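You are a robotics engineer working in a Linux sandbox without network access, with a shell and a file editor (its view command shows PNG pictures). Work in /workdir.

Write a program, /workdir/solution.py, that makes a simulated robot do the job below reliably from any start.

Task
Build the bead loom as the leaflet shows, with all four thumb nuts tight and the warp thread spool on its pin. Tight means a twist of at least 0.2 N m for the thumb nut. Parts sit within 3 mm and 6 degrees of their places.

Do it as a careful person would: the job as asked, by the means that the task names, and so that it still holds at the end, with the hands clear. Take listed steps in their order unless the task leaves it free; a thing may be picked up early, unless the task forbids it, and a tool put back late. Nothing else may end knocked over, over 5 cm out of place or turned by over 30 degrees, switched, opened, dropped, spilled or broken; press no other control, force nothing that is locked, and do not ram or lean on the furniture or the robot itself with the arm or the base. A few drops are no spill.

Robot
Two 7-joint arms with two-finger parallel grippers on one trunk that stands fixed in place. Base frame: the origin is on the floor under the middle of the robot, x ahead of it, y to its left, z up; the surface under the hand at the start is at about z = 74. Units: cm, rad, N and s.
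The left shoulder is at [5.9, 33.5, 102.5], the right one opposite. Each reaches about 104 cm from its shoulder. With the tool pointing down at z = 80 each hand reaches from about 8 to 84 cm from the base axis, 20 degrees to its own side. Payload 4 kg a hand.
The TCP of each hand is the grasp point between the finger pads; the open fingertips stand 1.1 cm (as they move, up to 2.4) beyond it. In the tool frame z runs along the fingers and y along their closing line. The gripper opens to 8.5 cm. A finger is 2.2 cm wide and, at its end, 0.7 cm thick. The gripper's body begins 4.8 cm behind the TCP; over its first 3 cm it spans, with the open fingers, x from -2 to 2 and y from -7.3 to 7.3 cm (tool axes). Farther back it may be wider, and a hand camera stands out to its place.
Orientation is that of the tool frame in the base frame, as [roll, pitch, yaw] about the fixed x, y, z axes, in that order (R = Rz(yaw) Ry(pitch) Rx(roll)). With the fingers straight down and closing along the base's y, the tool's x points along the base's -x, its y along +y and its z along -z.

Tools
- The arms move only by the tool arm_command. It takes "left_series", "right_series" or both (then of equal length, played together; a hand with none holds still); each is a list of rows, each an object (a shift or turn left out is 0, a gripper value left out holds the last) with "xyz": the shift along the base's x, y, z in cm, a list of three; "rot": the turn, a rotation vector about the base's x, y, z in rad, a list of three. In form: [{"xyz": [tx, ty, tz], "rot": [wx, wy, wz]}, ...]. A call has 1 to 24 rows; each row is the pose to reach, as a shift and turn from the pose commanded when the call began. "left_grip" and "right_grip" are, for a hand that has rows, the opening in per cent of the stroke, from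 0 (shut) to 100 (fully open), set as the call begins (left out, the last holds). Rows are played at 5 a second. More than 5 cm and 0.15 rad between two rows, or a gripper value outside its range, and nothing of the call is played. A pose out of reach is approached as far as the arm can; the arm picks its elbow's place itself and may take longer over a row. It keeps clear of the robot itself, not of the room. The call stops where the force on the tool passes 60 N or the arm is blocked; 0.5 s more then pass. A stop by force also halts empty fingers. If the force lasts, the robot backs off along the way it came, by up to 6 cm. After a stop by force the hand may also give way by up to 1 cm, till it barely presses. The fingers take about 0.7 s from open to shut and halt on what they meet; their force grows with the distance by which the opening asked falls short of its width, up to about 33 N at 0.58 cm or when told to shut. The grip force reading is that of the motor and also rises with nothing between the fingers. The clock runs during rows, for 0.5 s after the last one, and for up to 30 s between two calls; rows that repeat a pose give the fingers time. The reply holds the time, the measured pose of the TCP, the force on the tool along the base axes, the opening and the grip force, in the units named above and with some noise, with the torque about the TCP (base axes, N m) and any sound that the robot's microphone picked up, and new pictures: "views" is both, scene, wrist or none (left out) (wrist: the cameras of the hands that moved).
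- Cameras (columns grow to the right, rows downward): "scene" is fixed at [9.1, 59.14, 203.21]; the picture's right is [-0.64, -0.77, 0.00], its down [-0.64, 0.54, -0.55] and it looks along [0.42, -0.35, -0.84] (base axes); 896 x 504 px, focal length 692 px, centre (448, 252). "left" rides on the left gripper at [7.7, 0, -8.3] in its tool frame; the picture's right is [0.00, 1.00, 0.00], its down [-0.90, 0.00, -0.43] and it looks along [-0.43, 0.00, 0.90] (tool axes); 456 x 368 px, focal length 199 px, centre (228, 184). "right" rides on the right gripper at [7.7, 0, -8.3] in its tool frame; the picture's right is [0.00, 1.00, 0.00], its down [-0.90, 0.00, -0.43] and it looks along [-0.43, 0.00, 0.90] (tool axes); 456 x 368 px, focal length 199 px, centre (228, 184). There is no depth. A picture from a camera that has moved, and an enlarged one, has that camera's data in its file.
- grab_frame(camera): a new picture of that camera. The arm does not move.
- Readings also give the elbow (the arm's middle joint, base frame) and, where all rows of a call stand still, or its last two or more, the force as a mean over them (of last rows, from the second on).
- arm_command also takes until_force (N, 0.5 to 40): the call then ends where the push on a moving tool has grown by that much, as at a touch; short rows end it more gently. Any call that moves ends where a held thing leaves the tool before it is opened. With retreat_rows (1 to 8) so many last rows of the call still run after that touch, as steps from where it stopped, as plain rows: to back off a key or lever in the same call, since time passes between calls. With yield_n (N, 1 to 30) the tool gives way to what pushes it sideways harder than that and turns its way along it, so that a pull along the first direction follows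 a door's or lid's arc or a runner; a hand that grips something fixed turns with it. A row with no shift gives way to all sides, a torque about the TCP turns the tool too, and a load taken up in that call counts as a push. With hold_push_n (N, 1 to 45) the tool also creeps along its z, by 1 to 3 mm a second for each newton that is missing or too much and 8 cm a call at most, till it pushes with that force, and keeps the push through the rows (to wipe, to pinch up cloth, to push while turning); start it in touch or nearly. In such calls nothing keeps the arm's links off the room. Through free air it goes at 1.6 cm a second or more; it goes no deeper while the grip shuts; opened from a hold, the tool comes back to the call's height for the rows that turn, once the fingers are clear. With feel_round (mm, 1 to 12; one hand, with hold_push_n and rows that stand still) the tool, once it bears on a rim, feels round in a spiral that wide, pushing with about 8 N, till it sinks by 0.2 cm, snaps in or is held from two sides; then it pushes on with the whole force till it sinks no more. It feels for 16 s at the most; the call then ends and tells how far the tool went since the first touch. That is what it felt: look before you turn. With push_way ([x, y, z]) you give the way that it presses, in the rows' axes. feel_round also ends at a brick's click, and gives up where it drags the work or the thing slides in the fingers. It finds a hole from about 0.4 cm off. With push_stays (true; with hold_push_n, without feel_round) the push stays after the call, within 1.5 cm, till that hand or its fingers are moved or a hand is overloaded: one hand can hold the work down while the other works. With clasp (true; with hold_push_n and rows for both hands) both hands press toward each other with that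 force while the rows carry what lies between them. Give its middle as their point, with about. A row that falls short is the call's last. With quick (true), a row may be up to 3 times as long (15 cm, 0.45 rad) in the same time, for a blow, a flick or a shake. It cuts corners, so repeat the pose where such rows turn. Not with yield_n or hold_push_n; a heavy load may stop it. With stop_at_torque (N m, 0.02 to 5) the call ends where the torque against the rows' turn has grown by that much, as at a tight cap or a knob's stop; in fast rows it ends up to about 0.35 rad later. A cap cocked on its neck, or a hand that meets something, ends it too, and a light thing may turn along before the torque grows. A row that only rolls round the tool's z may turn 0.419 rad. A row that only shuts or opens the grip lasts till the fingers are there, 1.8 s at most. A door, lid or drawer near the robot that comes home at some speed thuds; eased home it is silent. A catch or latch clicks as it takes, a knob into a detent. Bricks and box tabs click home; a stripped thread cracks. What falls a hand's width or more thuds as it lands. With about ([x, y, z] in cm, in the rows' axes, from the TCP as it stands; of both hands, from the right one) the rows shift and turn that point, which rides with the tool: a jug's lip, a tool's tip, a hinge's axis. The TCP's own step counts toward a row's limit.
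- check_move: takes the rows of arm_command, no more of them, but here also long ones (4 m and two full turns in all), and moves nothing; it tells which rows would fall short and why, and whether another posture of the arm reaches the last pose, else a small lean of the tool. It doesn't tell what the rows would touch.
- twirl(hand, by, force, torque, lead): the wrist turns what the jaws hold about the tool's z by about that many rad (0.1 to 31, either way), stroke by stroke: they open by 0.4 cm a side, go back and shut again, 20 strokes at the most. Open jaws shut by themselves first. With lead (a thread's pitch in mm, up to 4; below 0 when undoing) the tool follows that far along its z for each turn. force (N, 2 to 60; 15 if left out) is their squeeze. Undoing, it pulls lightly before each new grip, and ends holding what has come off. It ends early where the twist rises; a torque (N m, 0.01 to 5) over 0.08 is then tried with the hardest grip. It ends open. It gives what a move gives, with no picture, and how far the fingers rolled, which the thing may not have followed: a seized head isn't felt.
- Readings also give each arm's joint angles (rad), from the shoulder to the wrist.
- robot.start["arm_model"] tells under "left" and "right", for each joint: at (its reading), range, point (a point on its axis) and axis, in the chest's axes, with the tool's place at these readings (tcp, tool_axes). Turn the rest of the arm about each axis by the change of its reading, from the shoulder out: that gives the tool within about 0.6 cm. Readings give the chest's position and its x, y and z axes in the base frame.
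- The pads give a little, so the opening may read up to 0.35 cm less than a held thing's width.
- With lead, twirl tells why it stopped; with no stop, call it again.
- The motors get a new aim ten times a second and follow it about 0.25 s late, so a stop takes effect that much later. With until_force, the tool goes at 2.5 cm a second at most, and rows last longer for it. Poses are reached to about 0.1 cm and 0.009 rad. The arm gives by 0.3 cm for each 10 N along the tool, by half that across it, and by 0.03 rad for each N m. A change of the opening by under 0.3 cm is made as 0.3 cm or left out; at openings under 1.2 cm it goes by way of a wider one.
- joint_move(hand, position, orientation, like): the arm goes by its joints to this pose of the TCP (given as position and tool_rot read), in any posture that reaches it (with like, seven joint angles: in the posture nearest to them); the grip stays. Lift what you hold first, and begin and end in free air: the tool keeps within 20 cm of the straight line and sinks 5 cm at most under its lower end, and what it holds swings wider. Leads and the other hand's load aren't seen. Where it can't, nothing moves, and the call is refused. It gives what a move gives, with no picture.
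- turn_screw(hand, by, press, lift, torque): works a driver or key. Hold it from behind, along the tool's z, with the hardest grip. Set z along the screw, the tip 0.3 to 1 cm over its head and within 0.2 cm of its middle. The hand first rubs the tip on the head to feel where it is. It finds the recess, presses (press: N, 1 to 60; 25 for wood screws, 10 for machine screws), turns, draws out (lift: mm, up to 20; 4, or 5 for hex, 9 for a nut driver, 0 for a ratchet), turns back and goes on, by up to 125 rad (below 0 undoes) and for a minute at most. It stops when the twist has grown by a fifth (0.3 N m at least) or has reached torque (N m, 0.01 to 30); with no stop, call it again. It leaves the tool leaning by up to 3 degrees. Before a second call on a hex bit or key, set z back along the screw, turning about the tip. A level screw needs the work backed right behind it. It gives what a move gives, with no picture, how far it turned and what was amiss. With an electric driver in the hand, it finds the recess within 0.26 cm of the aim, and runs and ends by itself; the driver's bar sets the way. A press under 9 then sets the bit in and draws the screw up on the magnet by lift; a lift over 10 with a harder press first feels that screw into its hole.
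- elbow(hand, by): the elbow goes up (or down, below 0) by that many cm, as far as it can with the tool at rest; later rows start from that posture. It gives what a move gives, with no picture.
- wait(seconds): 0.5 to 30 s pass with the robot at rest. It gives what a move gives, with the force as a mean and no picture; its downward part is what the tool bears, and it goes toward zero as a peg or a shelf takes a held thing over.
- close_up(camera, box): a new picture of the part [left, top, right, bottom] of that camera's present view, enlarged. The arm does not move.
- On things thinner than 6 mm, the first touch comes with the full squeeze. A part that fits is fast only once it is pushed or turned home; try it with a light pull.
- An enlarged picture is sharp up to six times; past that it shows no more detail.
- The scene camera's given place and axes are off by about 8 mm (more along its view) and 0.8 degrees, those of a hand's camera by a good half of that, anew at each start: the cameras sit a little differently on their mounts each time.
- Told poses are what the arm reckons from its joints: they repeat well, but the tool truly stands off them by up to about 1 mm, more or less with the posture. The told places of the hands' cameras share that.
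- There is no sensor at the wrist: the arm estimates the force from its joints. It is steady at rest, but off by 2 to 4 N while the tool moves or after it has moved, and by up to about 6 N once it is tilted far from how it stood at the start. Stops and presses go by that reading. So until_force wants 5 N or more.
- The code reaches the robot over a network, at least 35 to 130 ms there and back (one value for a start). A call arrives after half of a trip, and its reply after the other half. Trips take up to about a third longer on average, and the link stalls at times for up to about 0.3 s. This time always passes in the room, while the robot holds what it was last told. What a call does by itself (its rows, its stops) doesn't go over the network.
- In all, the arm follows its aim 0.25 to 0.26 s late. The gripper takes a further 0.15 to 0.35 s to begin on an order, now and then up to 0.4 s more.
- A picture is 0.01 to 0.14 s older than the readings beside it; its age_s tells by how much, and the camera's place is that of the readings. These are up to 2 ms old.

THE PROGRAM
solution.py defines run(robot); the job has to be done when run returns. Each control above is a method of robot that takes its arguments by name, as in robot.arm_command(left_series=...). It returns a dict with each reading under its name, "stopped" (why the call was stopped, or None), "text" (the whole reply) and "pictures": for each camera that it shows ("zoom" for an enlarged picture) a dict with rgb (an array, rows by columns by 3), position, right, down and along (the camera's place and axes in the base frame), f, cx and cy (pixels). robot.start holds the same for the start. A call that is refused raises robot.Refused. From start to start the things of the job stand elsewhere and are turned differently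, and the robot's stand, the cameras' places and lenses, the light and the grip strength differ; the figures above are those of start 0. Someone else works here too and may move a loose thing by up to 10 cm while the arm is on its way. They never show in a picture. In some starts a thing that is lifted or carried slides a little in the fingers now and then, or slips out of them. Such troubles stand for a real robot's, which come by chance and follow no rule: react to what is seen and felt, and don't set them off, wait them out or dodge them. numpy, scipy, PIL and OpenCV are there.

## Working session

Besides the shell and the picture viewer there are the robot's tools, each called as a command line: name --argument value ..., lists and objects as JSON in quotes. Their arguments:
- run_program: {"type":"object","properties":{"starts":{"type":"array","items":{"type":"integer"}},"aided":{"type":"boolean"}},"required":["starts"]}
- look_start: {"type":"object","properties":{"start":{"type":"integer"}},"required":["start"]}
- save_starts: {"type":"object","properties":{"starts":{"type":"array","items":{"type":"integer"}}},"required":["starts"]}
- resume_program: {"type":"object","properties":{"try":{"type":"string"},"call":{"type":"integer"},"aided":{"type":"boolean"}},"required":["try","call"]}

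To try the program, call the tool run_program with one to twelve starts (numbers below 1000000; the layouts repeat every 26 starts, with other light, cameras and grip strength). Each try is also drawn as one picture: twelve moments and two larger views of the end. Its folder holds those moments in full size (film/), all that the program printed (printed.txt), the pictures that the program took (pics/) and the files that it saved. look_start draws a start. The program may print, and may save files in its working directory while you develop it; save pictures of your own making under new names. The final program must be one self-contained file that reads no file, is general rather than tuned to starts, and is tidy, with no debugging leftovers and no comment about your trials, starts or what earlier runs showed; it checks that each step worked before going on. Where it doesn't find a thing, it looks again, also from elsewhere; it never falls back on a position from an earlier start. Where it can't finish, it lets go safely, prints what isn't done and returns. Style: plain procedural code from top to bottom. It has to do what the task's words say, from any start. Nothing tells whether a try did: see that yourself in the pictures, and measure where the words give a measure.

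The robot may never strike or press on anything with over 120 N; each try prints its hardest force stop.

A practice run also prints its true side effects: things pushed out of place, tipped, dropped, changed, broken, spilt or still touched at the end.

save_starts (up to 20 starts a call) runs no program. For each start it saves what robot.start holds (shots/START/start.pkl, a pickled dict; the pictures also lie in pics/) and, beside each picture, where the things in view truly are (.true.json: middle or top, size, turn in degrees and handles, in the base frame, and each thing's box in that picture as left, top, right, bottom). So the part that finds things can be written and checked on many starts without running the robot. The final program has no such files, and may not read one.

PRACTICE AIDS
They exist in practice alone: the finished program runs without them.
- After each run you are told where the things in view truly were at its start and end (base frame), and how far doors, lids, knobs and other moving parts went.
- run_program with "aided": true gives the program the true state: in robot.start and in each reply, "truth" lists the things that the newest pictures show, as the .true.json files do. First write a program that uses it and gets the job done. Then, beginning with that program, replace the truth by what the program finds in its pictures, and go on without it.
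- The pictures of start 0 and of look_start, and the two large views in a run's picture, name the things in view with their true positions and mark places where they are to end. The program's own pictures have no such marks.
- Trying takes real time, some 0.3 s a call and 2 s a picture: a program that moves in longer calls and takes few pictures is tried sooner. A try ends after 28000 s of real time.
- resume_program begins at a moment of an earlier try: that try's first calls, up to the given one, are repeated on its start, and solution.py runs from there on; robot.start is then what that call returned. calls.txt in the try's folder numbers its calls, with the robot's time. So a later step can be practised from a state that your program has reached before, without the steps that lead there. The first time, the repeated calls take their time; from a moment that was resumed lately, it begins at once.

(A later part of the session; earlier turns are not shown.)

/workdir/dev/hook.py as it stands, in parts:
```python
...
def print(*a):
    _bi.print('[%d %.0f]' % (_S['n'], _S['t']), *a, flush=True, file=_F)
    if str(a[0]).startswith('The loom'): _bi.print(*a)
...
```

run_program --starts '[2026,2027,2028,2029,2030,2031,2032,2033,2034,2035,2036,2037]'

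```text
start 2026: the program ran to its end; ended at 2244 s after 708 calls; force stops 0; side effects: none; picture: runs/045_start2026/film.png
truly, at the start (base frame, cm): loom base middle [56.7, 10.7, 77.9], turned -90.0 degrees; loom side middle [53.8, 48.8, 76.0], turned -3.0 degrees; loom top rail middle [57.8, 34.5, 74.6], turned 4.0 degrees; warp roller middle [71.1, -31.9, 75.3], turned 69.0 degrees; spring bridge middle [42.3, -22.1, 75.7], turned -122.0 degrees; loom side middle [67.5, 59.1, 76.0], turned 168.0 degrees; loom top rail middle [62.5, 42.4, 74.6], turned 7.0 degrees; warp roller middle [66.1, -20.4, 75.3], turned -117.0 degrees; spring bridge middle [44.7, -8.8, 75.7], turned -179.0 degrees; warp thread spool middle [53.6, -34.4, 76.6], turned -83.0 degrees; thumb nut middle [38.0, 9.4, 74.8], turned -79.0 degrees; thumb nut middle [69.0, 2.3, 74.8], turned 158.0 degrees; thumb nut middle [44.1, 17.1, 74.8], turned 122.0 degrees; thumb nut middle [49.9, -15.3, 74.8], turned 64.0 degrees
truly, at the end (base frame, cm): loom base middle [56.5, 10.8, 77.9], turned -90.0 degrees; loom side middle [61.1, 13.6, 77.8], turned -90.0 degrees; loom top rail middle [61.1, 13.6, 80.4], turned -90.0 degrees; warp roller middle [56.5, 1.2, 79.3], turned 90.0 degrees; spring bridge middle [56.5, 4.5, 80.3], turned -91.0 degrees; loom side middle [52.1, 13.7, 77.8], turned 90.0 degrees; loom top rail middle [52.1, 13.7, 80.4], turned -90.0 degrees; warp roller middle [56.8, 26.2, 79.3], turned -90.0 degrees; spring bridge middle [56.7, 22.9, 80.3], turned -90.0 degrees; warp thread spool middle [56.5, -4.3, 78.4], turned -25.0 degrees; thumb nut middle [52.0, 9.1, 81.8], turned 65.0 degrees; thumb nut middle [52.1, 18.1, 81.8], turned -107.0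 degrees; thumb nut middle [61.1, 18.1, 81.8], turned -174.0 degrees; thumb nut middle [61.0, 9.1, 81.8], turned 146.0 degrees
Trying again: the roller has slipped out of the fingers.
Trying again: the fingers didn't get hold of the nut.
Trying again: the nut has slipped out of the fingers.
Trying again: the spool has slipped out of the fingers.
The loom is built.

start 2027: the program ran to its end; ended at 1513 s after 439 calls; force stops 0; side effects: none; picture: runs/045_start2027/film.png
truly, at the start (base frame, cm): loom base middle [45.9, -12.3, 77.9], turned -94.0 degrees; loom side middle [39.6, 19.3, 76.0], turned 154.0 degrees; loom top rail middle [61.1, -4.3, 74.6], turned -79.0 degrees; warp roller middle [66.8, -33.3, 75.3], turned -106.0 degrees; spring bridge middle [32.3, -37.0, 75.7], turned -122.0 degrees; loom side middle [54.1, 31.0, 76.0], turned 4.0 degrees; loom top rail middle [46.1, 37.9, 74.6], turned -176.0 degrees; warp roller middle [49.8, -51.1, 75.3], turned -131.0 degrees; spring bridge middle [31.7, -11.7, 75.7], turned -129.0 degrees; warp thread spool middle [52.3, -40.5, 76.6], turned 115.0 degrees; thumb nut middle [61.4, 14.4, 74.8], turned -67.0 degrees; thumb nut middle [45.1, -38.7, 74.8], turned 49.0 degrees; thumb nut middle [34.5, -24.6, 74.8], turned -155.0 degrees; thumb nut middle [31.3, -49.7, 74.8], turned -176.0 degrees; loom leaflet middle [80.1, -0.4, 87.3], turned -87.0 degrees
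truly, at the end (base frame, cm): loom base middle [45.9, -12.6, 77.9], turned -94.0 degrees; loom side middle [41.6, -9.5, 77.8], turned 85.0 degrees; loom top rail middle [50.6, -10.1, 80.4], turned -95.0 degrees; warp roller middle [47.0, 2.6, 79.3], turned -94.0 degrees; spring bridge middle [45.4, -19.0, 80.3], turned -94.0 degrees; loom side middle [50.5, -10.2, 77.8], turned -94.0 degrees; loom top rail middle [41.6, -9.5, 80.4], turned 86.0 degrees; warp roller middle [45.1, -22.3, 79.3], turned -94.0 degrees; spring bridge middle [46.7, -0.7, 80.3], turned -94.0 degrees; warp thread spool middle [44.8, -27.7, 78.4], turned 129.0 degrees; thumb nut middle [50.9, -5.7, 81.8], turned 9.0 degrees; thumb nut middle [50.2, -14.6, 81.8], turned 168.0 degrees; thumb nut middle [41.9, -5.0, 81.8], turned -99.0 degrees; thumb nut middle [41.3, -14.0, 81.8], turned -30.0 degrees
The loom is built.

start 2028: the program ran to its end; ended at 2130 s after 632 calls; force stops 0; side effects: none; picture: runs/045_start2028/film.png
truly, at the start (base frame, cm): loom base middle [65.6, 1.3, 77.9], turned -85.0 degrees; loom side middle [63.3, 36.5, 76.0], turned 0.0 degrees; loom top rail middle [64.3, 24.1, 74.6], turned 177.0 degrees; warp roller middle [80.4, -1.4, 75.3], turned -176.0 degrees; spring bridge middle [54.2, -42.2, 75.7], turned -25.0 degrees; loom side middle [78.6, 47.3, 76.0], turned -166.0 degrees; loom top rail middle [73.9, 31.1, 74.6], turned 173.0 degrees; warp roller middle [66.2, -30.9, 75.3], turned 15.0 degrees; spring bridge middle [46.9, -20.5, 75.7], turned 11.0 degrees; warp thread spool middle [73.8, -24.2, 76.6], turned -24.0 degrees; thumb nut middle [49.5, 8.8, 74.8], turned -166.0 degrees; thumb nut middle [81.8, 12.6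, 74.8], turned -27.0 degrees; thumb nut middle [52.9, 18.9, 74.8], turned 171.0 degrees; thumb nut middle [51.7, -11.3, 74.8], turned 74.0 degrees
truly, at the end (base frame, cm): loom base middle [62.4, 0.9, 77.9], turned -88.0 degrees; loom side middle [66.9, 3.7, 77.8], turned -88.0 degrees; loom top rail middle [66.9, 3.7, 80.4], turned 92.0 degrees; warp roller middle [62.1, 16.1, 79.3], turned -89.0 degrees; spring bridge middle [62.3, 12.8, 80.3], turned -89.0 degrees; loom side middle [57.9, 3.5, 77.8], turned 92.0 degrees; loom top rail middle [57.9, 3.5, 80.4], turned 92.0 degrees; warp roller middle [62.8, -8.9, 79.3], turned 91.0 degrees; spring bridge middle [62.7, -5.6, 80.3], turned -89.0 degrees; warp thread spool middle [62.9, -14.3, 78.4], turned -14.0 degrees; thumb nut middle [66.7, 8.3, 81.8], turned -72.0 degrees; thumb nut middle [57.7, 8.1, 81.8], turned 53.0 degrees; thumb nut middle [58.0, -0.9, 81.8], turned -116.0 degrees; thumb nut middle [67.0, -0.7, 81.8], turned 150.0 degrees
The loom is built.

start 2029: the program ran to its end; ended at 1604 s after 485 calls; force stops 0; side effects: none; picture: runs/045_start2029/film.png
truly, at the start (base frame, cm): loom base middle [62.8, 9.9, 77.9], turned -93.0 degrees; loom side middle [60.9, 44.8, 76.0], turned -2.0 degrees; loom top rail middle [68.3, 33.7, 74.6], turned 2.0 degrees; warp roller middle [76.0, -16.6, 75.3], turned 126.0 degrees; spring bridge middle [74.7, -37.5, 75.7], turned -67.0 degrees; loom side middle [65.0, 57.9, 76.0], turned 171.0 degrees; loom top rail middle [65.6, 38.5, 74.6], turned 1.0 degrees; warp roller middle [77.3, -1.7, 75.3], turned 156.0 degrees; spring bridge middle [60.7, -18.4, 75.7], turned -59.0 degrees; warp thread spool middle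 [49.4, -16.7, 76.6], turned -20.0 degrees; thumb nut middle [48.5, 24.8, 74.8], turned -58.0 degrees; thumb nut middle [76.4, 16.4, 74.8], turned -85.0 degrees; thumb nut middle [81.8, 12.0, 74.8], turned 160.0 degrees; thumb nut middle [49.3, 13.1, 74.8], turned -26.0 degrees
truly, at the end (base frame, cm): loom base middle [62.5, 10.0, 77.9], turned -93.0 degrees; loom side middle [67.3, 12.4, 77.8], turned -93.0 degrees; loom top rail middle [67.2, 12.4, 80.4], turned -94.0 degrees; warp roller middle [63.5, 25.2, 79.3], turned 87.0 degrees; spring bridge middle [63.3, 21.9, 80.3], turned -93.0 degrees; loom side middle [58.3, 12.9, 77.8], turned 87.0 degrees; loom top rail middle [58.3, 12.9, 80.4], turned -94.0 degrees; warp roller middle [62.1, 0.2, 79.3], turned 87.0 degrees; spring bridge middle [62.2, 3.5, 80.3], turned -93.0 degrees; warp thread spool middle [61.7, -5.2, 78.4], turned -22.0 degrees; thumb nut middle [66.9, 8.0, 81.8], turned 18.0 degrees; thumb nut middle [58.5, 17.5, 81.8], turned 2.0 degrees; thumb nut middle [58.0, 8.5, 81.8], turned -134.0 degrees; thumb nut middle [67.5, 17.0, 81.8], turned 66.0 degrees
The loom is built.

start 2030: the program ran to its end; ended at 2340 s after 651 calls; force stops 0; side effects: none; picture: runs/045_start2030/film.png
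truly, at the start (base frame, cm): loom base middle [66.7, 5.7, 77.9], turned -90.0 degrees; loom side middle [68.8, 40.8, 76.0], turned 4.0 degrees; loom top rail middle [69.2, 28.6, 74.6], turned 5.0 degrees; warp roller middle [78.3, -9.5, 75.3], turned 162.0 degrees; spring bridge middle [63.4, -22.4, 75.7], turned -45.0 degrees; loom side middle [67.4, 51.9, 76.0], turned -173.0 degrees; loom top rail middle [70.7, 34.3, 74.6], turned 179.0 degrees; warp roller middle [79.8, 12.3, 75.3], turned -152.0 degrees; spring bridge middle [52.2, -29.5, 75.7], turned -155.0 degrees; warp thread spool middle [69.0, -38.6, 76.6], turned 75.0 degrees; thumb nut middle [48.7, -13.3, 74.8], turned -115.0 degrees; thumb nut middle [51.1, 9.3, 74.8], turned 115.0 degrees; thumb nut middle [49.2, 15.6, 74.8], turned -63.0 degrees; thumb nut middle [50.6, -4.1, 74.8], turned 68.0 degrees
truly, at the end (base frame, cm): loom base middle [64.6, 6.0, 77.9], turned -93.0 degrees; loom side middle [69.3, 8.7, 77.8], turned -92.0 degrees; loom top rail middle [69.3, 8.7, 80.4], turned -92.0 degrees; warp roller middle [64.1, -3.6, 79.3], turned 87.0 degrees; spring bridge middle [64.3, -0.3, 80.3], turned -93.0 degrees; loom side middle [60.3, 9.1, 77.8], turned 88.0 degrees; loom top rail middle [60.4, 9.1, 80.4], turned 87.0 degrees; warp roller middle [65.2, 21.4, 79.3], turned -93.0 degrees; spring bridge middle [65.2, 18.1, 80.3], turned -93.0 degrees; warp thread spool middle [64.0, -9.1, 78.4], turned 109.0 degrees; thumb nut middle [60.1, 4.5, 81.8], turned -11.0 degrees; thumb nut middle [69.5, 13.1, 81.8], turned -160.0 degrees; thumb nut middle [69.1, 4.1, 81.8], turned 29.0 degrees; thumb nut middle [60.5, 13.5, 81.8], turned 174.0 degrees
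The loom is built.

start 2031: the program ran to its end; ended at 2314 s after 668 calls; force stops 0; side effects: none; picture: runs/045_start2031/film.png
truly, at the start (base frame, cm): loom base middle [56.2, 2.5, 77.9], turned -92.0 degrees; loom side middle [65.3, 37.9, 76.0], turned 5.0 degrees; loom top rail middle [54.6, 32.7, 74.6], turned -179.0 degrees; warp roller middle [74.7, -31.7, 75.3], turned -142.0 degrees; spring bridge middle [40.9, -24.3, 75.7], turned 151.0 degrees; loom side middle [51.0, 46.9, 76.0], turned -165.0 degrees; loom top rail middle [51.1, 26.9, 74.6], turned 2.0 degrees; warp roller middle [57.8, -37.4, 75.3], turned -175.0 degrees; spring bridge middle [42.2, -13.1, 75.7], turned 114.0 degrees; warp thread spool middle [63.3, -25.0, 76.6], turned -179.0 degrees; thumb nut middle [69.6, 9.3, 74.8], turned 27.0 degrees; thumb nut middle [66.8, 2.1, 74.8], turned -51.0 degrees; thumb nut middle [45.8, 12.7, 74.8], turned 103.0 degrees; thumb nut middle [48.6, -19.9, 74.8], turned -148.0 degrees; loom leaflet middle [84.8, 8.5, 87.3], turned -91.0 degrees
truly, at the end (base frame, cm): loom base middle [56.4, 2.5, 77.9], turned -92.0 degrees; loom side middle [61.1, 5.2, 77.8], turned -92.0 degrees; loom top rail middle [52.0, 5.5, 80.4], turned 88.0 degrees; warp roller middle [57.0, 17.8, 79.3], turned -92.0 degrees; spring bridge middle [56.4, -3.9, 80.3], turned 88.0 degrees; loom side middle [52.1, 5.5, 77.8], turned 88.0 degrees; loom top rail middle [61.1, 5.2, 80.4], turned -92.0 degrees; warp roller middle [56.3, -7.2, 79.3], turned -93.0 degrees; spring bridge middle [57.0, 14.5, 80.3], turned 88.0 degrees; warp thread spool middle [55.9, -12.7, 78.4], turned -153.0 degrees; thumb nut middle [60.9, 0.6, 81.8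], turned 117.0 degrees; thumb nut middle [52.2, 9.9, 81.8], turned 24.0 degrees; thumb nut middle [61.2, 9.6, 81.8], turned -176.0 degrees; thumb nut middle [51.9, 0.9, 81.8], turned -26.0 degrees
Trying again: the fingers didn't get hold of the nut.
The loom is built.

start 2032: the program ran to its end; ended at 2341 s after 760 calls; force stops 0; side effects: none; picture: runs/045_start2032/film.png
truly, at the start (base frame, cm): loom base middle [69.0, 9.1, 77.9], turned -94.0 degrees; loom side middle [70.3, 40.8, 76.0], turned 1.0 degrees; loom top rail middle [84.2, 9.0, 74.6], turned 90.0 degrees; warp roller middle [75.0, -20.9, 75.3], turned -110.0 degrees; spring bridge middle [58.2, -19.3, 75.7], turned -55.0 degrees; loom side middle [71.6, 55.3, 76.0], turned -34.0 degrees; loom top rail middle [75.2, 34.1, 74.6], turned -12.0 degrees; warp roller middle [73.2, -36.6, 75.3], turned 66.0 degrees; spring bridge middle [60.6, -27.1, 75.7], turned 81.0 degrees; warp thread spool middle [61.2, -36.4, 76.6], turned -110.0 degrees; thumb nut middle [55.7, 6.1, 74.8], turned -56.0 degrees; thumb nut middle [78.6, -13.4, 74.8], turned 23.0 degrees; thumb nut middle [54.6, 17.1, 74.8], turned -123.0 degrees; thumb nut middle [56.0, -6.8, 74.8], turned 28.0 degrees
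truly, at the end (base frame, cm): loom base middle [66.3, 9.2, 77.9], turned -97.0 degrees; loom side middle [71.2, 11.4, 77.8], turned -97.0 degrees; loom top rail middle [62.2, 12.5, 80.4], turned 83.0 degrees; warp roller middle [68.1, 24.4, 79.3], turned -97.0 degrees; spring bridge middle [65.8, 2.8, 80.3], turned -97.0 degrees; loom side middle [62.3, 12.5, 77.8], turned -97.0 degrees; loom top rail middle [71.2, 11.4, 80.4], turned -97.0 degrees; warp roller middle [65.2, -0.4, 79.3], turned -96.0 degrees; spring bridge middle [67.9, 21.0, 80.3], turned 83.0 degrees; warp thread spool middle [64.7, -6.0, 78.4], turned -80.0 degrees; thumb nut middle [70.6, 6.9, 81.8], turned 27.0 degrees; thumb nut middle [61.7, 7.9, 81.8], turned 123.0 degrees; thumb nut middle [71.7, 15.8, 81.8], turned -34.0 degrees; thumb nut middle [62.7, 16.9, 81.8], turned 139.0 degrees
Trying again: the roller has slipped out of the fingers.
Trying again: the fingers didn't get hold of the rail.
Trying again: the fingers didn't get hold of the rail.
Trying again: the fingers didn't get hold of the rail.
Trying again: the fingers didn't get hold of the rail.
Trying again: the spool has slipped out of the fingers.
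The loom is built.

start 2033: the program ran to its end; ended at 1909 s after 585 calls; force stops 0; side effects: none; picture: runs/045_start2033/film.png
truly, at the start (base frame, cm): loom base middle [65.5, 8.5, 77.9], turned -86.0 degrees; loom side middle [76.8, 42.6, 76.0], turned 11.0 degrees; loom top rail middle [64.1, 33.7, 74.6], turned 172.0 degrees; warp roller middle [64.4, -33.8, 75.3], turned 21.0 degrees; spring bridge middle [62.5, -16.3, 75.7], turned 79.0 degrees; loom side middle [69.2, 50.1, 76.0], turned 1.0 degrees; loom top rail middle [61.2, 55.7, 74.6], turned 8.0 degrees; warp roller middle [84.3, -27.9, 75.3], turned -169.0 degrees; spring bridge middle [78.6, -2.5, 75.7], turned -22.0 degrees; warp thread spool middle [51.3, -5.5, 76.6], turned 85.0 degrees; thumb nut middle [78.1, 8.1, 74.8], turned 21.0 degrees; thumb nut middle [58.6, -22.0, 74.8], turned -73.0 degrees; thumb nut middle [53.1, -26.8, 74.8], turned 172.0 degrees; thumb nut middle [53.8, 9.0, 74.8], turned -28.0 degrees
truly, at the end (base frame, cm): loom base middle [65.6, 8.6, 77.9], turned -86.0 degrees; loom side middle [61.0, 11.0, 77.8], turned -86.0 degrees; loom top rail middle [70.0, 11.7, 80.4], turned 94.0 degrees; warp roller middle [66.3, -1.2, 79.3], turned 94.0 degrees; spring bridge middle [66.3, 2.1, 80.3], turned 94.0 degrees; loom side middle [70.0, 11.7, 77.8], turned -86.0 degrees; loom top rail middle [61.0, 10.9, 80.4], turned -86.0 degrees; warp roller middle [64.5, 23.8, 79.3], turned -86.0 degrees; spring bridge middle [64.9, 20.5, 80.3], turned -86.0 degrees; warp thread spool middle [66.8, -6.6, 78.4], turned 66.0 degrees; thumb nut middle [60.6, 15.5, 81.8], turned 112.0 degrees; thumb nut middle [61.3, 6.5, 81.8], turned 41.0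 degrees; thumb nut middle [69.6, 16.1, 81.8], turned -80.0 degrees; thumb nut middle [70.2, 7.2, 81.8], turned 51.0 degrees
Trying again: the roller has slipped out of the fingers.
Trying again: there is no room to take the nut.
Trying again: there is no free way for the hand.
Trying again: there is no room to take the nut.
Trying again: there is no room to take the nut.
Trying again: there is no room to take the nut.
Trying again: there is no free way for the hand.
The loom is built.

start 2034: the program ran to its end; ended at 2388 s after 780 calls; force stops 0; side effects: none; picture: runs/045_start2034/film.png
truly, at the start (base frame, cm): loom base middle [70.3, 7.7, 77.9], turned -89.0 degrees; loom side middle [75.5, 47.4, 76.0], turned 11.0 degrees; loom top rail middle [75.9, 31.3, 74.6], turned -173.0 degrees; warp roller middle [89.8, -7.8, 75.3], turned -174.0 degrees; spring bridge middle [82.0, -27.1, 75.7], turned 22.0 degrees; loom side middle [71.2, 57.5, 76.0], turned -15.0 degrees; loom top rail middle [68.1, 38.9, 74.6], turned 176.0 degrees; warp roller middle [71.5, -27.4, 75.3], turned 142.0 degrees; spring bridge middle [60.5, -27.3, 75.7], turned -136.0 degrees; warp thread spool middle [56.8, -17.7, 76.6], turned -168.0 degrees; thumb nut middle [82.7, 1.0, 74.8], turned 69.0 degrees; thumb nut middle [59.8, 23.0, 74.8], turned 154.0 degrees; thumb nut middle [75.5, -16.8, 74.8], turned -110.0 degrees; thumb nut middle [55.8, 7.3, 74.8], turned 131.0 degrees
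truly, at the end (base frame, cm): loom base middle [66.1, 8.5, 77.9], turned -94.0 degrees; loom side middle [70.8, 11.0, 77.8], turned -94.0 degrees; loom top rail middle [70.8, 10.9, 80.4], turned 86.0 degrees; warp roller middle [65.5, -1.1, 79.3], turned -94.0 degrees; spring bridge middle [65.9, 2.1, 80.3], turned 86.0 degrees; loom side middle [61.8, 11.6, 77.8], turned -94.0 degrees; loom top rail middle [61.8, 11.6, 80.4], turned 87.0 degrees; warp roller middle [67.1, 23.8, 79.3], turned -93.0 degrees; spring bridge middle [67.0, 20.4, 80.3], turned -94.0 degrees; warp thread spool middle [65.2, -6.7, 78.4], turned -154.0 degrees; thumb nut middle [61.5, 7.1, 81.8], turned -174.0 degrees; thumb nut middle [70.5, 6.5, 81.8], turned -141.0 degrees; thumb nut middle [62.1, 16.0, 81.8], turned -12.0 degrees; thumb nut middle [71.1, 15.5, 81.8], turned -137.0 degrees
Trying again: the rail doesn't go in.
Trying again: the rail doesn't go in.
The loom is built.

start 2035: the program ran to its end; ended at 1829 s after 557 calls; force stops 0; side effects: none; picture: runs/045_start2035/film.png
truly, at the start (base frame, cm): loom base middle [66.2, 2.3, 77.9], turned 96.0 degrees; loom side middle [62.8, 34.7, 76.0], turned -1.0 degrees; loom top rail middle [65.2, 23.5, 74.6], turned 0.0 degrees; warp roller middle [75.0, -26.9, 75.3], turned -81.0 degrees; spring bridge middle [53.0, -29.3, 75.7], turned -119.0 degrees; loom side middle [61.7, 48.9, 76.0], turned -33.0 degrees; loom top rail middle [63.6, 29.3, 74.6], turned -1.0 degrees; warp roller middle [83.5, -32.7, 75.3], turned 90.0 degrees; spring bridge middle [49.9, -11.3, 75.7], turned -124.0 degrees; warp thread spool middle [63.1, -43.7, 76.6], turned 121.0 degrees; thumb nut middle [80.5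, 3.3, 74.8], turned 176.0 degrees; thumb nut middle [52.3, -0.2, 74.8], turned 64.0 degrees; thumb nut middle [54.6, 13.6, 74.8], turned -166.0 degrees; thumb nut middle [49.6, 18.7, 74.8], turned 141.0 degrees
truly, at the end (base frame, cm): loom base middle [64.1, 2.1, 77.9], turned 98.0 degrees; loom side middle [69.0, 0.0, 77.8], turned -82.0 degrees; loom top rail middle [69.0, 0.1, 80.4], turned -82.0 degrees; warp roller middle [66.2, -13.0, 79.3], turned -82.0 degrees; spring bridge middle [63.4, 8.5, 80.3], turned -82.0 degrees; loom side middle [60.1, -1.2, 77.8], turned -82.0 degrees; loom top rail middle [60.1, -1.2, 80.4], turned -82.0 degrees; warp roller middle [62.9, 11.7, 79.3], turned 98.0 degrees; spring bridge middle [65.8, -9.7, 80.3], turned -82.0 degrees; warp thread spool middle [62.1, 17.2, 78.4], turned -174.0 degrees; thumb nut middle [59.4, 3.2, 81.8], turned -113.0 degrees; thumb nut middle [69.6, -4.4, 81.8], turned 146.0 degrees; thumb nut middle [68.3, 4.5, 81.8], turned -89.0 degrees; thumb nut middle [60.6, -5.7, 81.8], turned -159.0 degrees
Trying again: the nut has slipped out of the fingers.
The loom is built.

start 2036: the program ran to its end; ended at 2242 s after 658 calls; force stops 0; side effects: none; picture: runs/045_start2036/film.png
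truly, at the start (base frame, cm): loom base middle [72.6, -1.7, 77.9], turned -78.0 degrees; loom side middle [64.8, 49.8, 76.0], turned 1.0 degrees; loom top rail middle [62.8, 21.3, 74.6], turned -2.0 degrees; warp roller middle [68.9, -29.6, 75.3], turned -97.0 degrees; spring bridge middle [58.0, -44.6, 75.7], turned 54.0 degrees; loom side middle [71.3, 41.8, 76.0], turned 6.0 degrees; loom top rail middle [62.6, 27.9, 74.6], turned 2.0 degrees; warp roller middle [90.0, -37.1, 75.3], turned 114.0 degrees; spring bridge middle [52.4, -36.6, 75.7], turned 71.0 degrees; warp thread spool middle [51.7, -26.4, 76.6], turned -82.0 degrees; thumb nut middle [50.7, 35.4, 74.8], turned -91.0 degrees; thumb nut middle [70.9, 34.5, 74.8], turned 150.0 degrees; thumb nut middle [57.6, 0.5, 74.8], turned -164.0 degrees; thumb nut middle [58.1, 5.4, 74.8], turned -159.0 degrees
truly, at the end (base frame, cm): loom base middle [64.2, -2.4, 77.9], turned -90.0 degrees; loom side middle [59.8, 0.4, 77.8], turned -90.0 degrees; loom top rail middle [68.7, 0.4, 80.4], turned -91.0 degrees; warp roller middle [64.1, -12.1, 79.3], turned -90.0 degrees; spring bridge middle [64.3, 9.5, 80.3], turned 90.0 degrees; loom side middle [68.6, 0.4, 77.8], turned -90.0 degrees; loom top rail middle [59.8, 0.5, 80.4], turned -90.0 degrees; warp roller middle [64.4, 12.8, 79.3], turned 90.0 degrees; spring bridge middle [64.2, -8.8, 80.3], turned 90.0 degrees; warp thread spool middle [64.1, -17.6, 78.4], turned -90.0 degrees; thumb nut middle [59.7, -4.1, 81.8], turned -43.0 degrees; thumb nut middle [68.7, 4.9, 81.8], turned -163.0 degrees; thumb nut middle [59.7, 4.9, 81.8], turned -63.0 degrees; thumb nut middle [68.7, -4.1, 81.8], turned -92.0 degrees
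Trying again: the nut has slipped out of the fingers.
The loom is built.

start 2037: the program ran to its end; ended at 1527 s after 442 calls; force stops 0; side effects: none; picture: runs/045_start2037/film.png
truly, at the start (base frame, cm): loom base middle [53.8, 3.1, 77.9], turned -90.0 degrees; loom side middle [50.7, 45.1, 76.0], turned 2.0 degrees; loom top rail middle [52.8, 27.2, 74.6], turned -6.0 degrees; warp roller middle [70.8, -35.6, 75.3], turned 80.0 degrees; spring bridge middle [44.2, -39.1, 75.7], turned -84.0 degrees; loom side middle [47.1, 56.7, 76.0], turned -166.0 degrees; loom top rail middle [55.6, 38.2, 74.6], turned -5.0 degrees; warp roller middle [65.1, -19.3, 75.3], turned 167.0 degrees; spring bridge middle [45.2, -21.4, 75.7], turned 131.0 degrees; warp thread spool middle [42.2, -7.7, 76.6], turned 102.0 degrees; thumb nut middle [43.5, 16.1, 74.8], turned 170.0 degrees; thumb nut middle [36.0, 3.4, 74.8], turned -55.0 degrees; thumb nut middle [65.3, 15.7, 74.8], turned -26.0 degrees; thumb nut middle [42.3, -2.2, 74.8], turned 104.0 degrees; loom leaflet middle [83.0, 13.6, 87.3], turned -86.0 degrees
truly, at the end (base frame, cm): loom base middle [53.8, 3.4, 77.9], turned -91.0 degrees; loom side middle [58.4, 6.2, 77.8], turned -91.0 degrees; loom top rail middle [58.4, 6.1, 80.4], turned -91.0 degrees; warp roller middle [53.9, -6.3, 79.3], turned 90.0 degrees; spring bridge middle [53.8, -3.0, 80.3], turned -91.0 degrees; loom side middle [49.5, 6.3, 77.8], turned 89.0 degrees; loom top rail middle [49.5, 6.3, 80.4], turned -91.0 degrees; warp roller middle [54.2, 18.7, 79.3], turned 89.0 degrees; spring bridge middle [54.1, 15.4, 80.3], turned 89.0 degrees; warp thread spool middle [53.8, -11.8, 78.4], turned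 97.0 degrees; thumb nut middle [49.4, 10.7, 81.8], turned -130.0 degrees; thumb nut middle [49.3, 1.7, 81.8], turned 34.0 degrees; thumb nut middle [58.4, 10.6, 81.8], turned 49.0 degrees; thumb nut middle [58.3, 1.6, 81.8], turned -159.0 degrees
The loom is built.
```

```bash
cd /workdir && cmp solution.py solution_final_045.py && echo same && wc -l solution.py && python3 -c "import ast;ast.parse(open('solution.py').read());print('parses')" && grep -nE "open\(|np\.load|imread|pickle|imwrite|truth|\.save\(" solution.py; ls runs | tail -14; ls runs/045_start2026; cat dev/tol.py
```

```text
same
2042 solution.py
parses
044_start1060
044_start1061
045_start2026
045_start2027
045_start2028
045_start2029
045_start2030
045_start2031
045_start2032
045_start2033
045_start2034
045_start2035
045_start2036
045_start2037
calls.txt
film
film.png
pics
printed.txt
solution.py
import numpy as np, sys
# per line: start; sides(4) rails(4) rollers(4) bridges(4) spool(2) nuts(8)
src=open('/workdir/src/a_shapes.py').read(); g={}; exec(src,g)
for line in sys.stdin:
    v=line.split()
    if not v: continue
    p=np.array(v[1:],float).reshape(-1,2); nuts=p[9:]; c=nuts.mean(0)
    d=nuts-c; a=np.angle(np.sum(((d[:,0]+1j*d[:,1])*np.exp(-1j*np.pi/4))**4))/4
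    s=p[8]-c; sa=np.arctan2(s[1],s[0])+(np.pi if g['PIN_X']<0 else 0); a+=np.pi/2*np.round((sa-a)/(np.pi/2))
    q=(p-c)@np.array([[np.cos(a),-np.sin(a)],[np.sin(a),np.cos(a)]]); q=np.abs(q)
    ref=np.abs(np.array([(0,4.5)]*4+[(g['ROLLER_X'],0)]*2+[(g['BRIDGE_X'],0)]*2+[(g['PIN_X'],0)]+[(4.5,4.5)]*4))
    e=np.linalg.norm(q-ref,axis=1)*10
    print(v[0],'mm: sides %.1f rails %.1f rollers %.1f bridges %.1f spool %.1f nuts %.1f'%(e[:2].max(),e[2:4].max(),e[4:6].max(),e[6:8].max(),e[8],e[9:].max()))
```

```bash
cd /workdir && for d in runs/045_start20*; do echo "== $d"; cat $d/printed.txt | tail -30; done | head -300
```

```text
== runs/045_start2026
Trying again: the roller has slipped out of the fingers.
Trying again: the fingers didn't get hold of the nut.
Trying again: the nut has slipped out of the fingers.
Trying again: the spool has slipped out of the fingers.
The loom is built.
== runs/045_start2027
The loom is built.
== runs/045_start2028
The loom is built.
== runs/045_start2029
The loom is built.
== runs/045_start2030
The loom is built.
== runs/045_start2031
Trying again: the fingers didn't get hold of the nut.
The loom is built.
== runs/045_start2032
Trying again: the roller has slipped out of the fingers.
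Trying again: the fingers didn't get hold of the rail.
Trying again: the fingers didn't get hold of the rail.
Trying again: the fingers didn't get hold of the rail.
Trying again: the fingers didn't get hold of the rail.
Trying again: the spool has slipped out of the fingers.
The loom is built.
== runs/045_start2033
Trying again: the roller has slipped out of the fingers.
Trying again: there is no room to take the nut.
Trying again: there is no free way for the hand.
Trying again: there is no room to take the nut.
Trying again: there is no room to take the nut.
Trying again: there is no room to take the nut.
Trying again: there is no free way for the hand.
The loom is built.
== runs/045_start2034
Trying again: the rail doesn't go in.
Trying again: the rail doesn't go in.
The loom is built.
== runs/045_start2035
Trying again: the nut has slipped out of the fingers.
The loom is built.
== runs/045_start2036
Trying again: the nut has slipped out of the fingers.
The loom is built.
== runs/045_start2037
The loom is built.
```

View /workdir/runs/045_start2032/film.png

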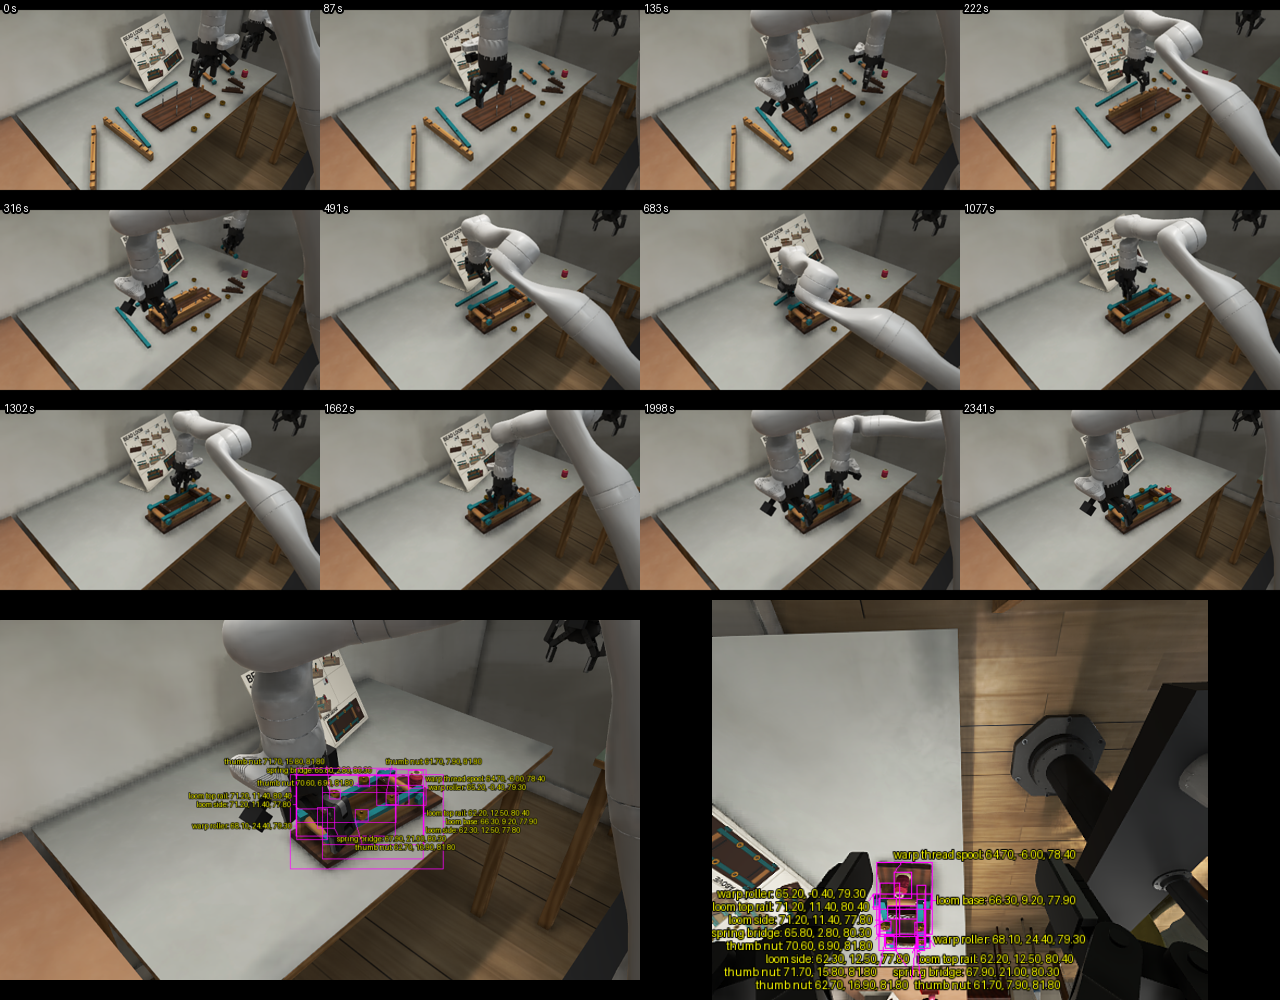

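```bash
cd /workdir && ls runs/045_start2032/film; python3 -c "
from PIL import Image
import glob
for f in sorted(glob.glob('runs/045_start2032/film/*')):
    try: print(f, Image.open(f).size)
    except Exception as e: print(f,'-')
print(Image.open('runs/045_start2032/film.png').size)
"; for d in runs/045_start20*; do cmp $d/solution.py solution.py && echo -n "ok "; done; echo; grep -n "twirl" runs/045_start2032/calls.txt | cut -c1-300 | head -30
```

```text
00_0s.png
01_87s.png
02_135s.png
03_222s.png
04_316s.png
05_491s.png
06_683s.png
07_1077s.png
08_1302s.png
09_1662s.png
10_1998s.png
11_2341s.png
runs/045_start2032/film/00_0s.png (640, 400)
runs/045_start2032/film/01_87s.png (640, 400)
runs/045_start2032/film/02_135s.png (640, 400)
runs/045_start2032/film/03_222s.png (640, 400)
runs/045_start2032/film/04_316s.png (640, 400)
runs/045_start2032/film/05_491s.png (640, 400)
runs/045_start2032/film/06_683s.png (640, 400)
runs/045_start2032/film/07_1077s.png (640, 400)
runs/045_start2032/film/08_1302s.png (640, 400)
runs/045_start2032/film/09_1662s.png (640, 400)
runs/045_start2032/film/10_1998s.png (640, 400)
runs/045_start2032/film/11_2341s.png (640, 400)
(1280, 1000)
ok ok ok ok ok ok ok ok ok ok ok ok 
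415:415 895.5 s twirl
418:418 967.9 s twirl
421:421 993.0 s twirl
451:451 1123.0 s twirl
479:479 1228.9 s twirl
482:482 1301.8 s twirl
485:485 1326.9 s twirl
515:515 1456.7 s twirl
543:543 1563.8 s twirl
546:546 1637.6 s twirl
549:549 1662.3 s twirl
579:579 1791.1 s twirl
622:622 1926.0 s twirl
625:625 1998.5 s twirl
628:628 2024.0 s twirl
658:658 2153.5 s twirl
```

```bash
cd /workdir && mkdir -p endviews && python3 - <<'E'
from PIL import Image
import numpy as np, glob
for d in sorted(glob.glob('runs/045_start20*')):
    im=Image.open(d+'/film.png').convert('RGB'); a=np.array(im).astype(int)
    crops=[]
    for x0,x1 in ((0,640),(640,1280)):
        s=a[600:,x0:x1]
        m=(s[...,0]>170)&(s[...,1]>170)&(s[...,2]<60)
        ys,xs=np.nonzero(m)
        if len(ys)<50: continue
        c=im.crop((x0+max(xs.min()-6,0),600+max(ys.min()-6,0),x0+min(xs.max()+6,640),600+min(ys.max()+6,400)))
        k=1300/c.width
        crops.append(c.resize((1300,int(c.height*k)),Image.LANCZOS))
    out=Image.new('RGB',(1300,sum(c.height for c in crops)))
    y=0
    for c in crops: out.paste(c,(0,y)); y+=c.height
    out.save('endviews/e%s.png'%d[-4:]); print(d,out.size)
E
tail -4 runs/045_start2032/calls.txt; tail -60 solution.py
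```

```text
runs/045_start2026 (1300, 889)
runs/045_start2027 (1300, 998)
runs/045_start2028 (1300, 976)
runs/045_start2029 (1300, 488)
runs/045_start2030 (1300, 938)
runs/045_start2031 (1300, 975)
runs/045_start2032 (1300, 865)
runs/045_start2033 (1300, 959)
runs/045_start2034 (1300, 496)
runs/045_start2035 (1300, 509)
runs/045_start2036 (1300, 945)
runs/045_start2037 (1300, 1020)
757 2334.3 s arm_command
758 2338.3 s arm_command
759 2339.8 s arm_command
760 2340.6 s arm_command
    """Takes a fitted roller by a knob and draws it along its axle to the loom's middle."""
    by_knob = make_grasp(2.56, (-7.05, 0, -0.8), 0)
    hand, grasp, place = plan_touch("roller", shifted(roller["seat"], (0, creep, 0)), [by_knob], 0.5)
    take_turn(hand)
    set_opening(hand, STROKE)
    travel(hand, overhead("roller", world["base"]["pose"] @ place, grasp))
    check_loom(hand, [look(hand)])
    if close_on(hand, "roller", world["base"]["pose"] @ place, grasp, 3.6):
        go(hand, shifted(arms[hand]["aim"], -creep * world["base"]["pose"][:3, 1]), 0.1)
    let_go(hand, 3.6)


def centre_rollers():
    """The rollers have play along their axles, and may creep while the nuts go on. Puts that right."""
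    rollers = [part for part in world["fitted"] if part["kind"] == "roller"]
    for tries_left in (3, 2, 1, 0):
        _, views = view_loom()
        creeps = [creep_of(roller, views) for roller in rollers]
        if max(np.abs(creeps)) < MOST_CREEP or not tries_left:
            break
        try:
            for roller, creep in zip(rollers, creeps):
                if abs(creep) >= MOST_CREEP:
                    draw_back(roller, creep)
        except Trouble as trouble:
            print(f"Trying again: {trouble}.")
            clear_hands()
    world["doubts"] += ["a roller lies off its place" for creep in creeps if abs(creep) > 0.3]


def inspect_loom():
    """Takes a last look at the whole loom, and notes the parts that don't show in their seats."""
    hand, views = view_loom()
    for part in world["fitted"]:
        match = colour_match(views, part, all_things()) or 0
        if match < 0.3:  # from above, it may be hidden or lost in a glare
            match = colour_match(views_of(hand, centre_of(part), (-2, 0, 2), 18, 12), part, all_things())
        if match is not None and match < 0.3:
            world["doubts"].append(f"a {part['kind']} doesn't show in its seat")


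def run(robot):
    try:
        get_ready(robot)
        build()
        centre_rollers()
        inspect_loom()
    except Trouble as trouble:
        world["doubts"].append(str(trouble))
        clear_hands()
    for hand in HANDS:
        try:
            park(hand)
            if not arms[hand]["held"]:
                set_opening(hand, STROKE)
        except Trouble as trouble:
            print(f"The hand stays where it is: {trouble}.")
    undone = world["doubts"] + [f"a {kind} isn't fitted" for kind, seats, _ in STEPS for seat in seats
                                if not is_filled(seat)]
    print(f"The loom isn't finished: {'; '.join(undone)}." if undone else "The loom is built.")
```

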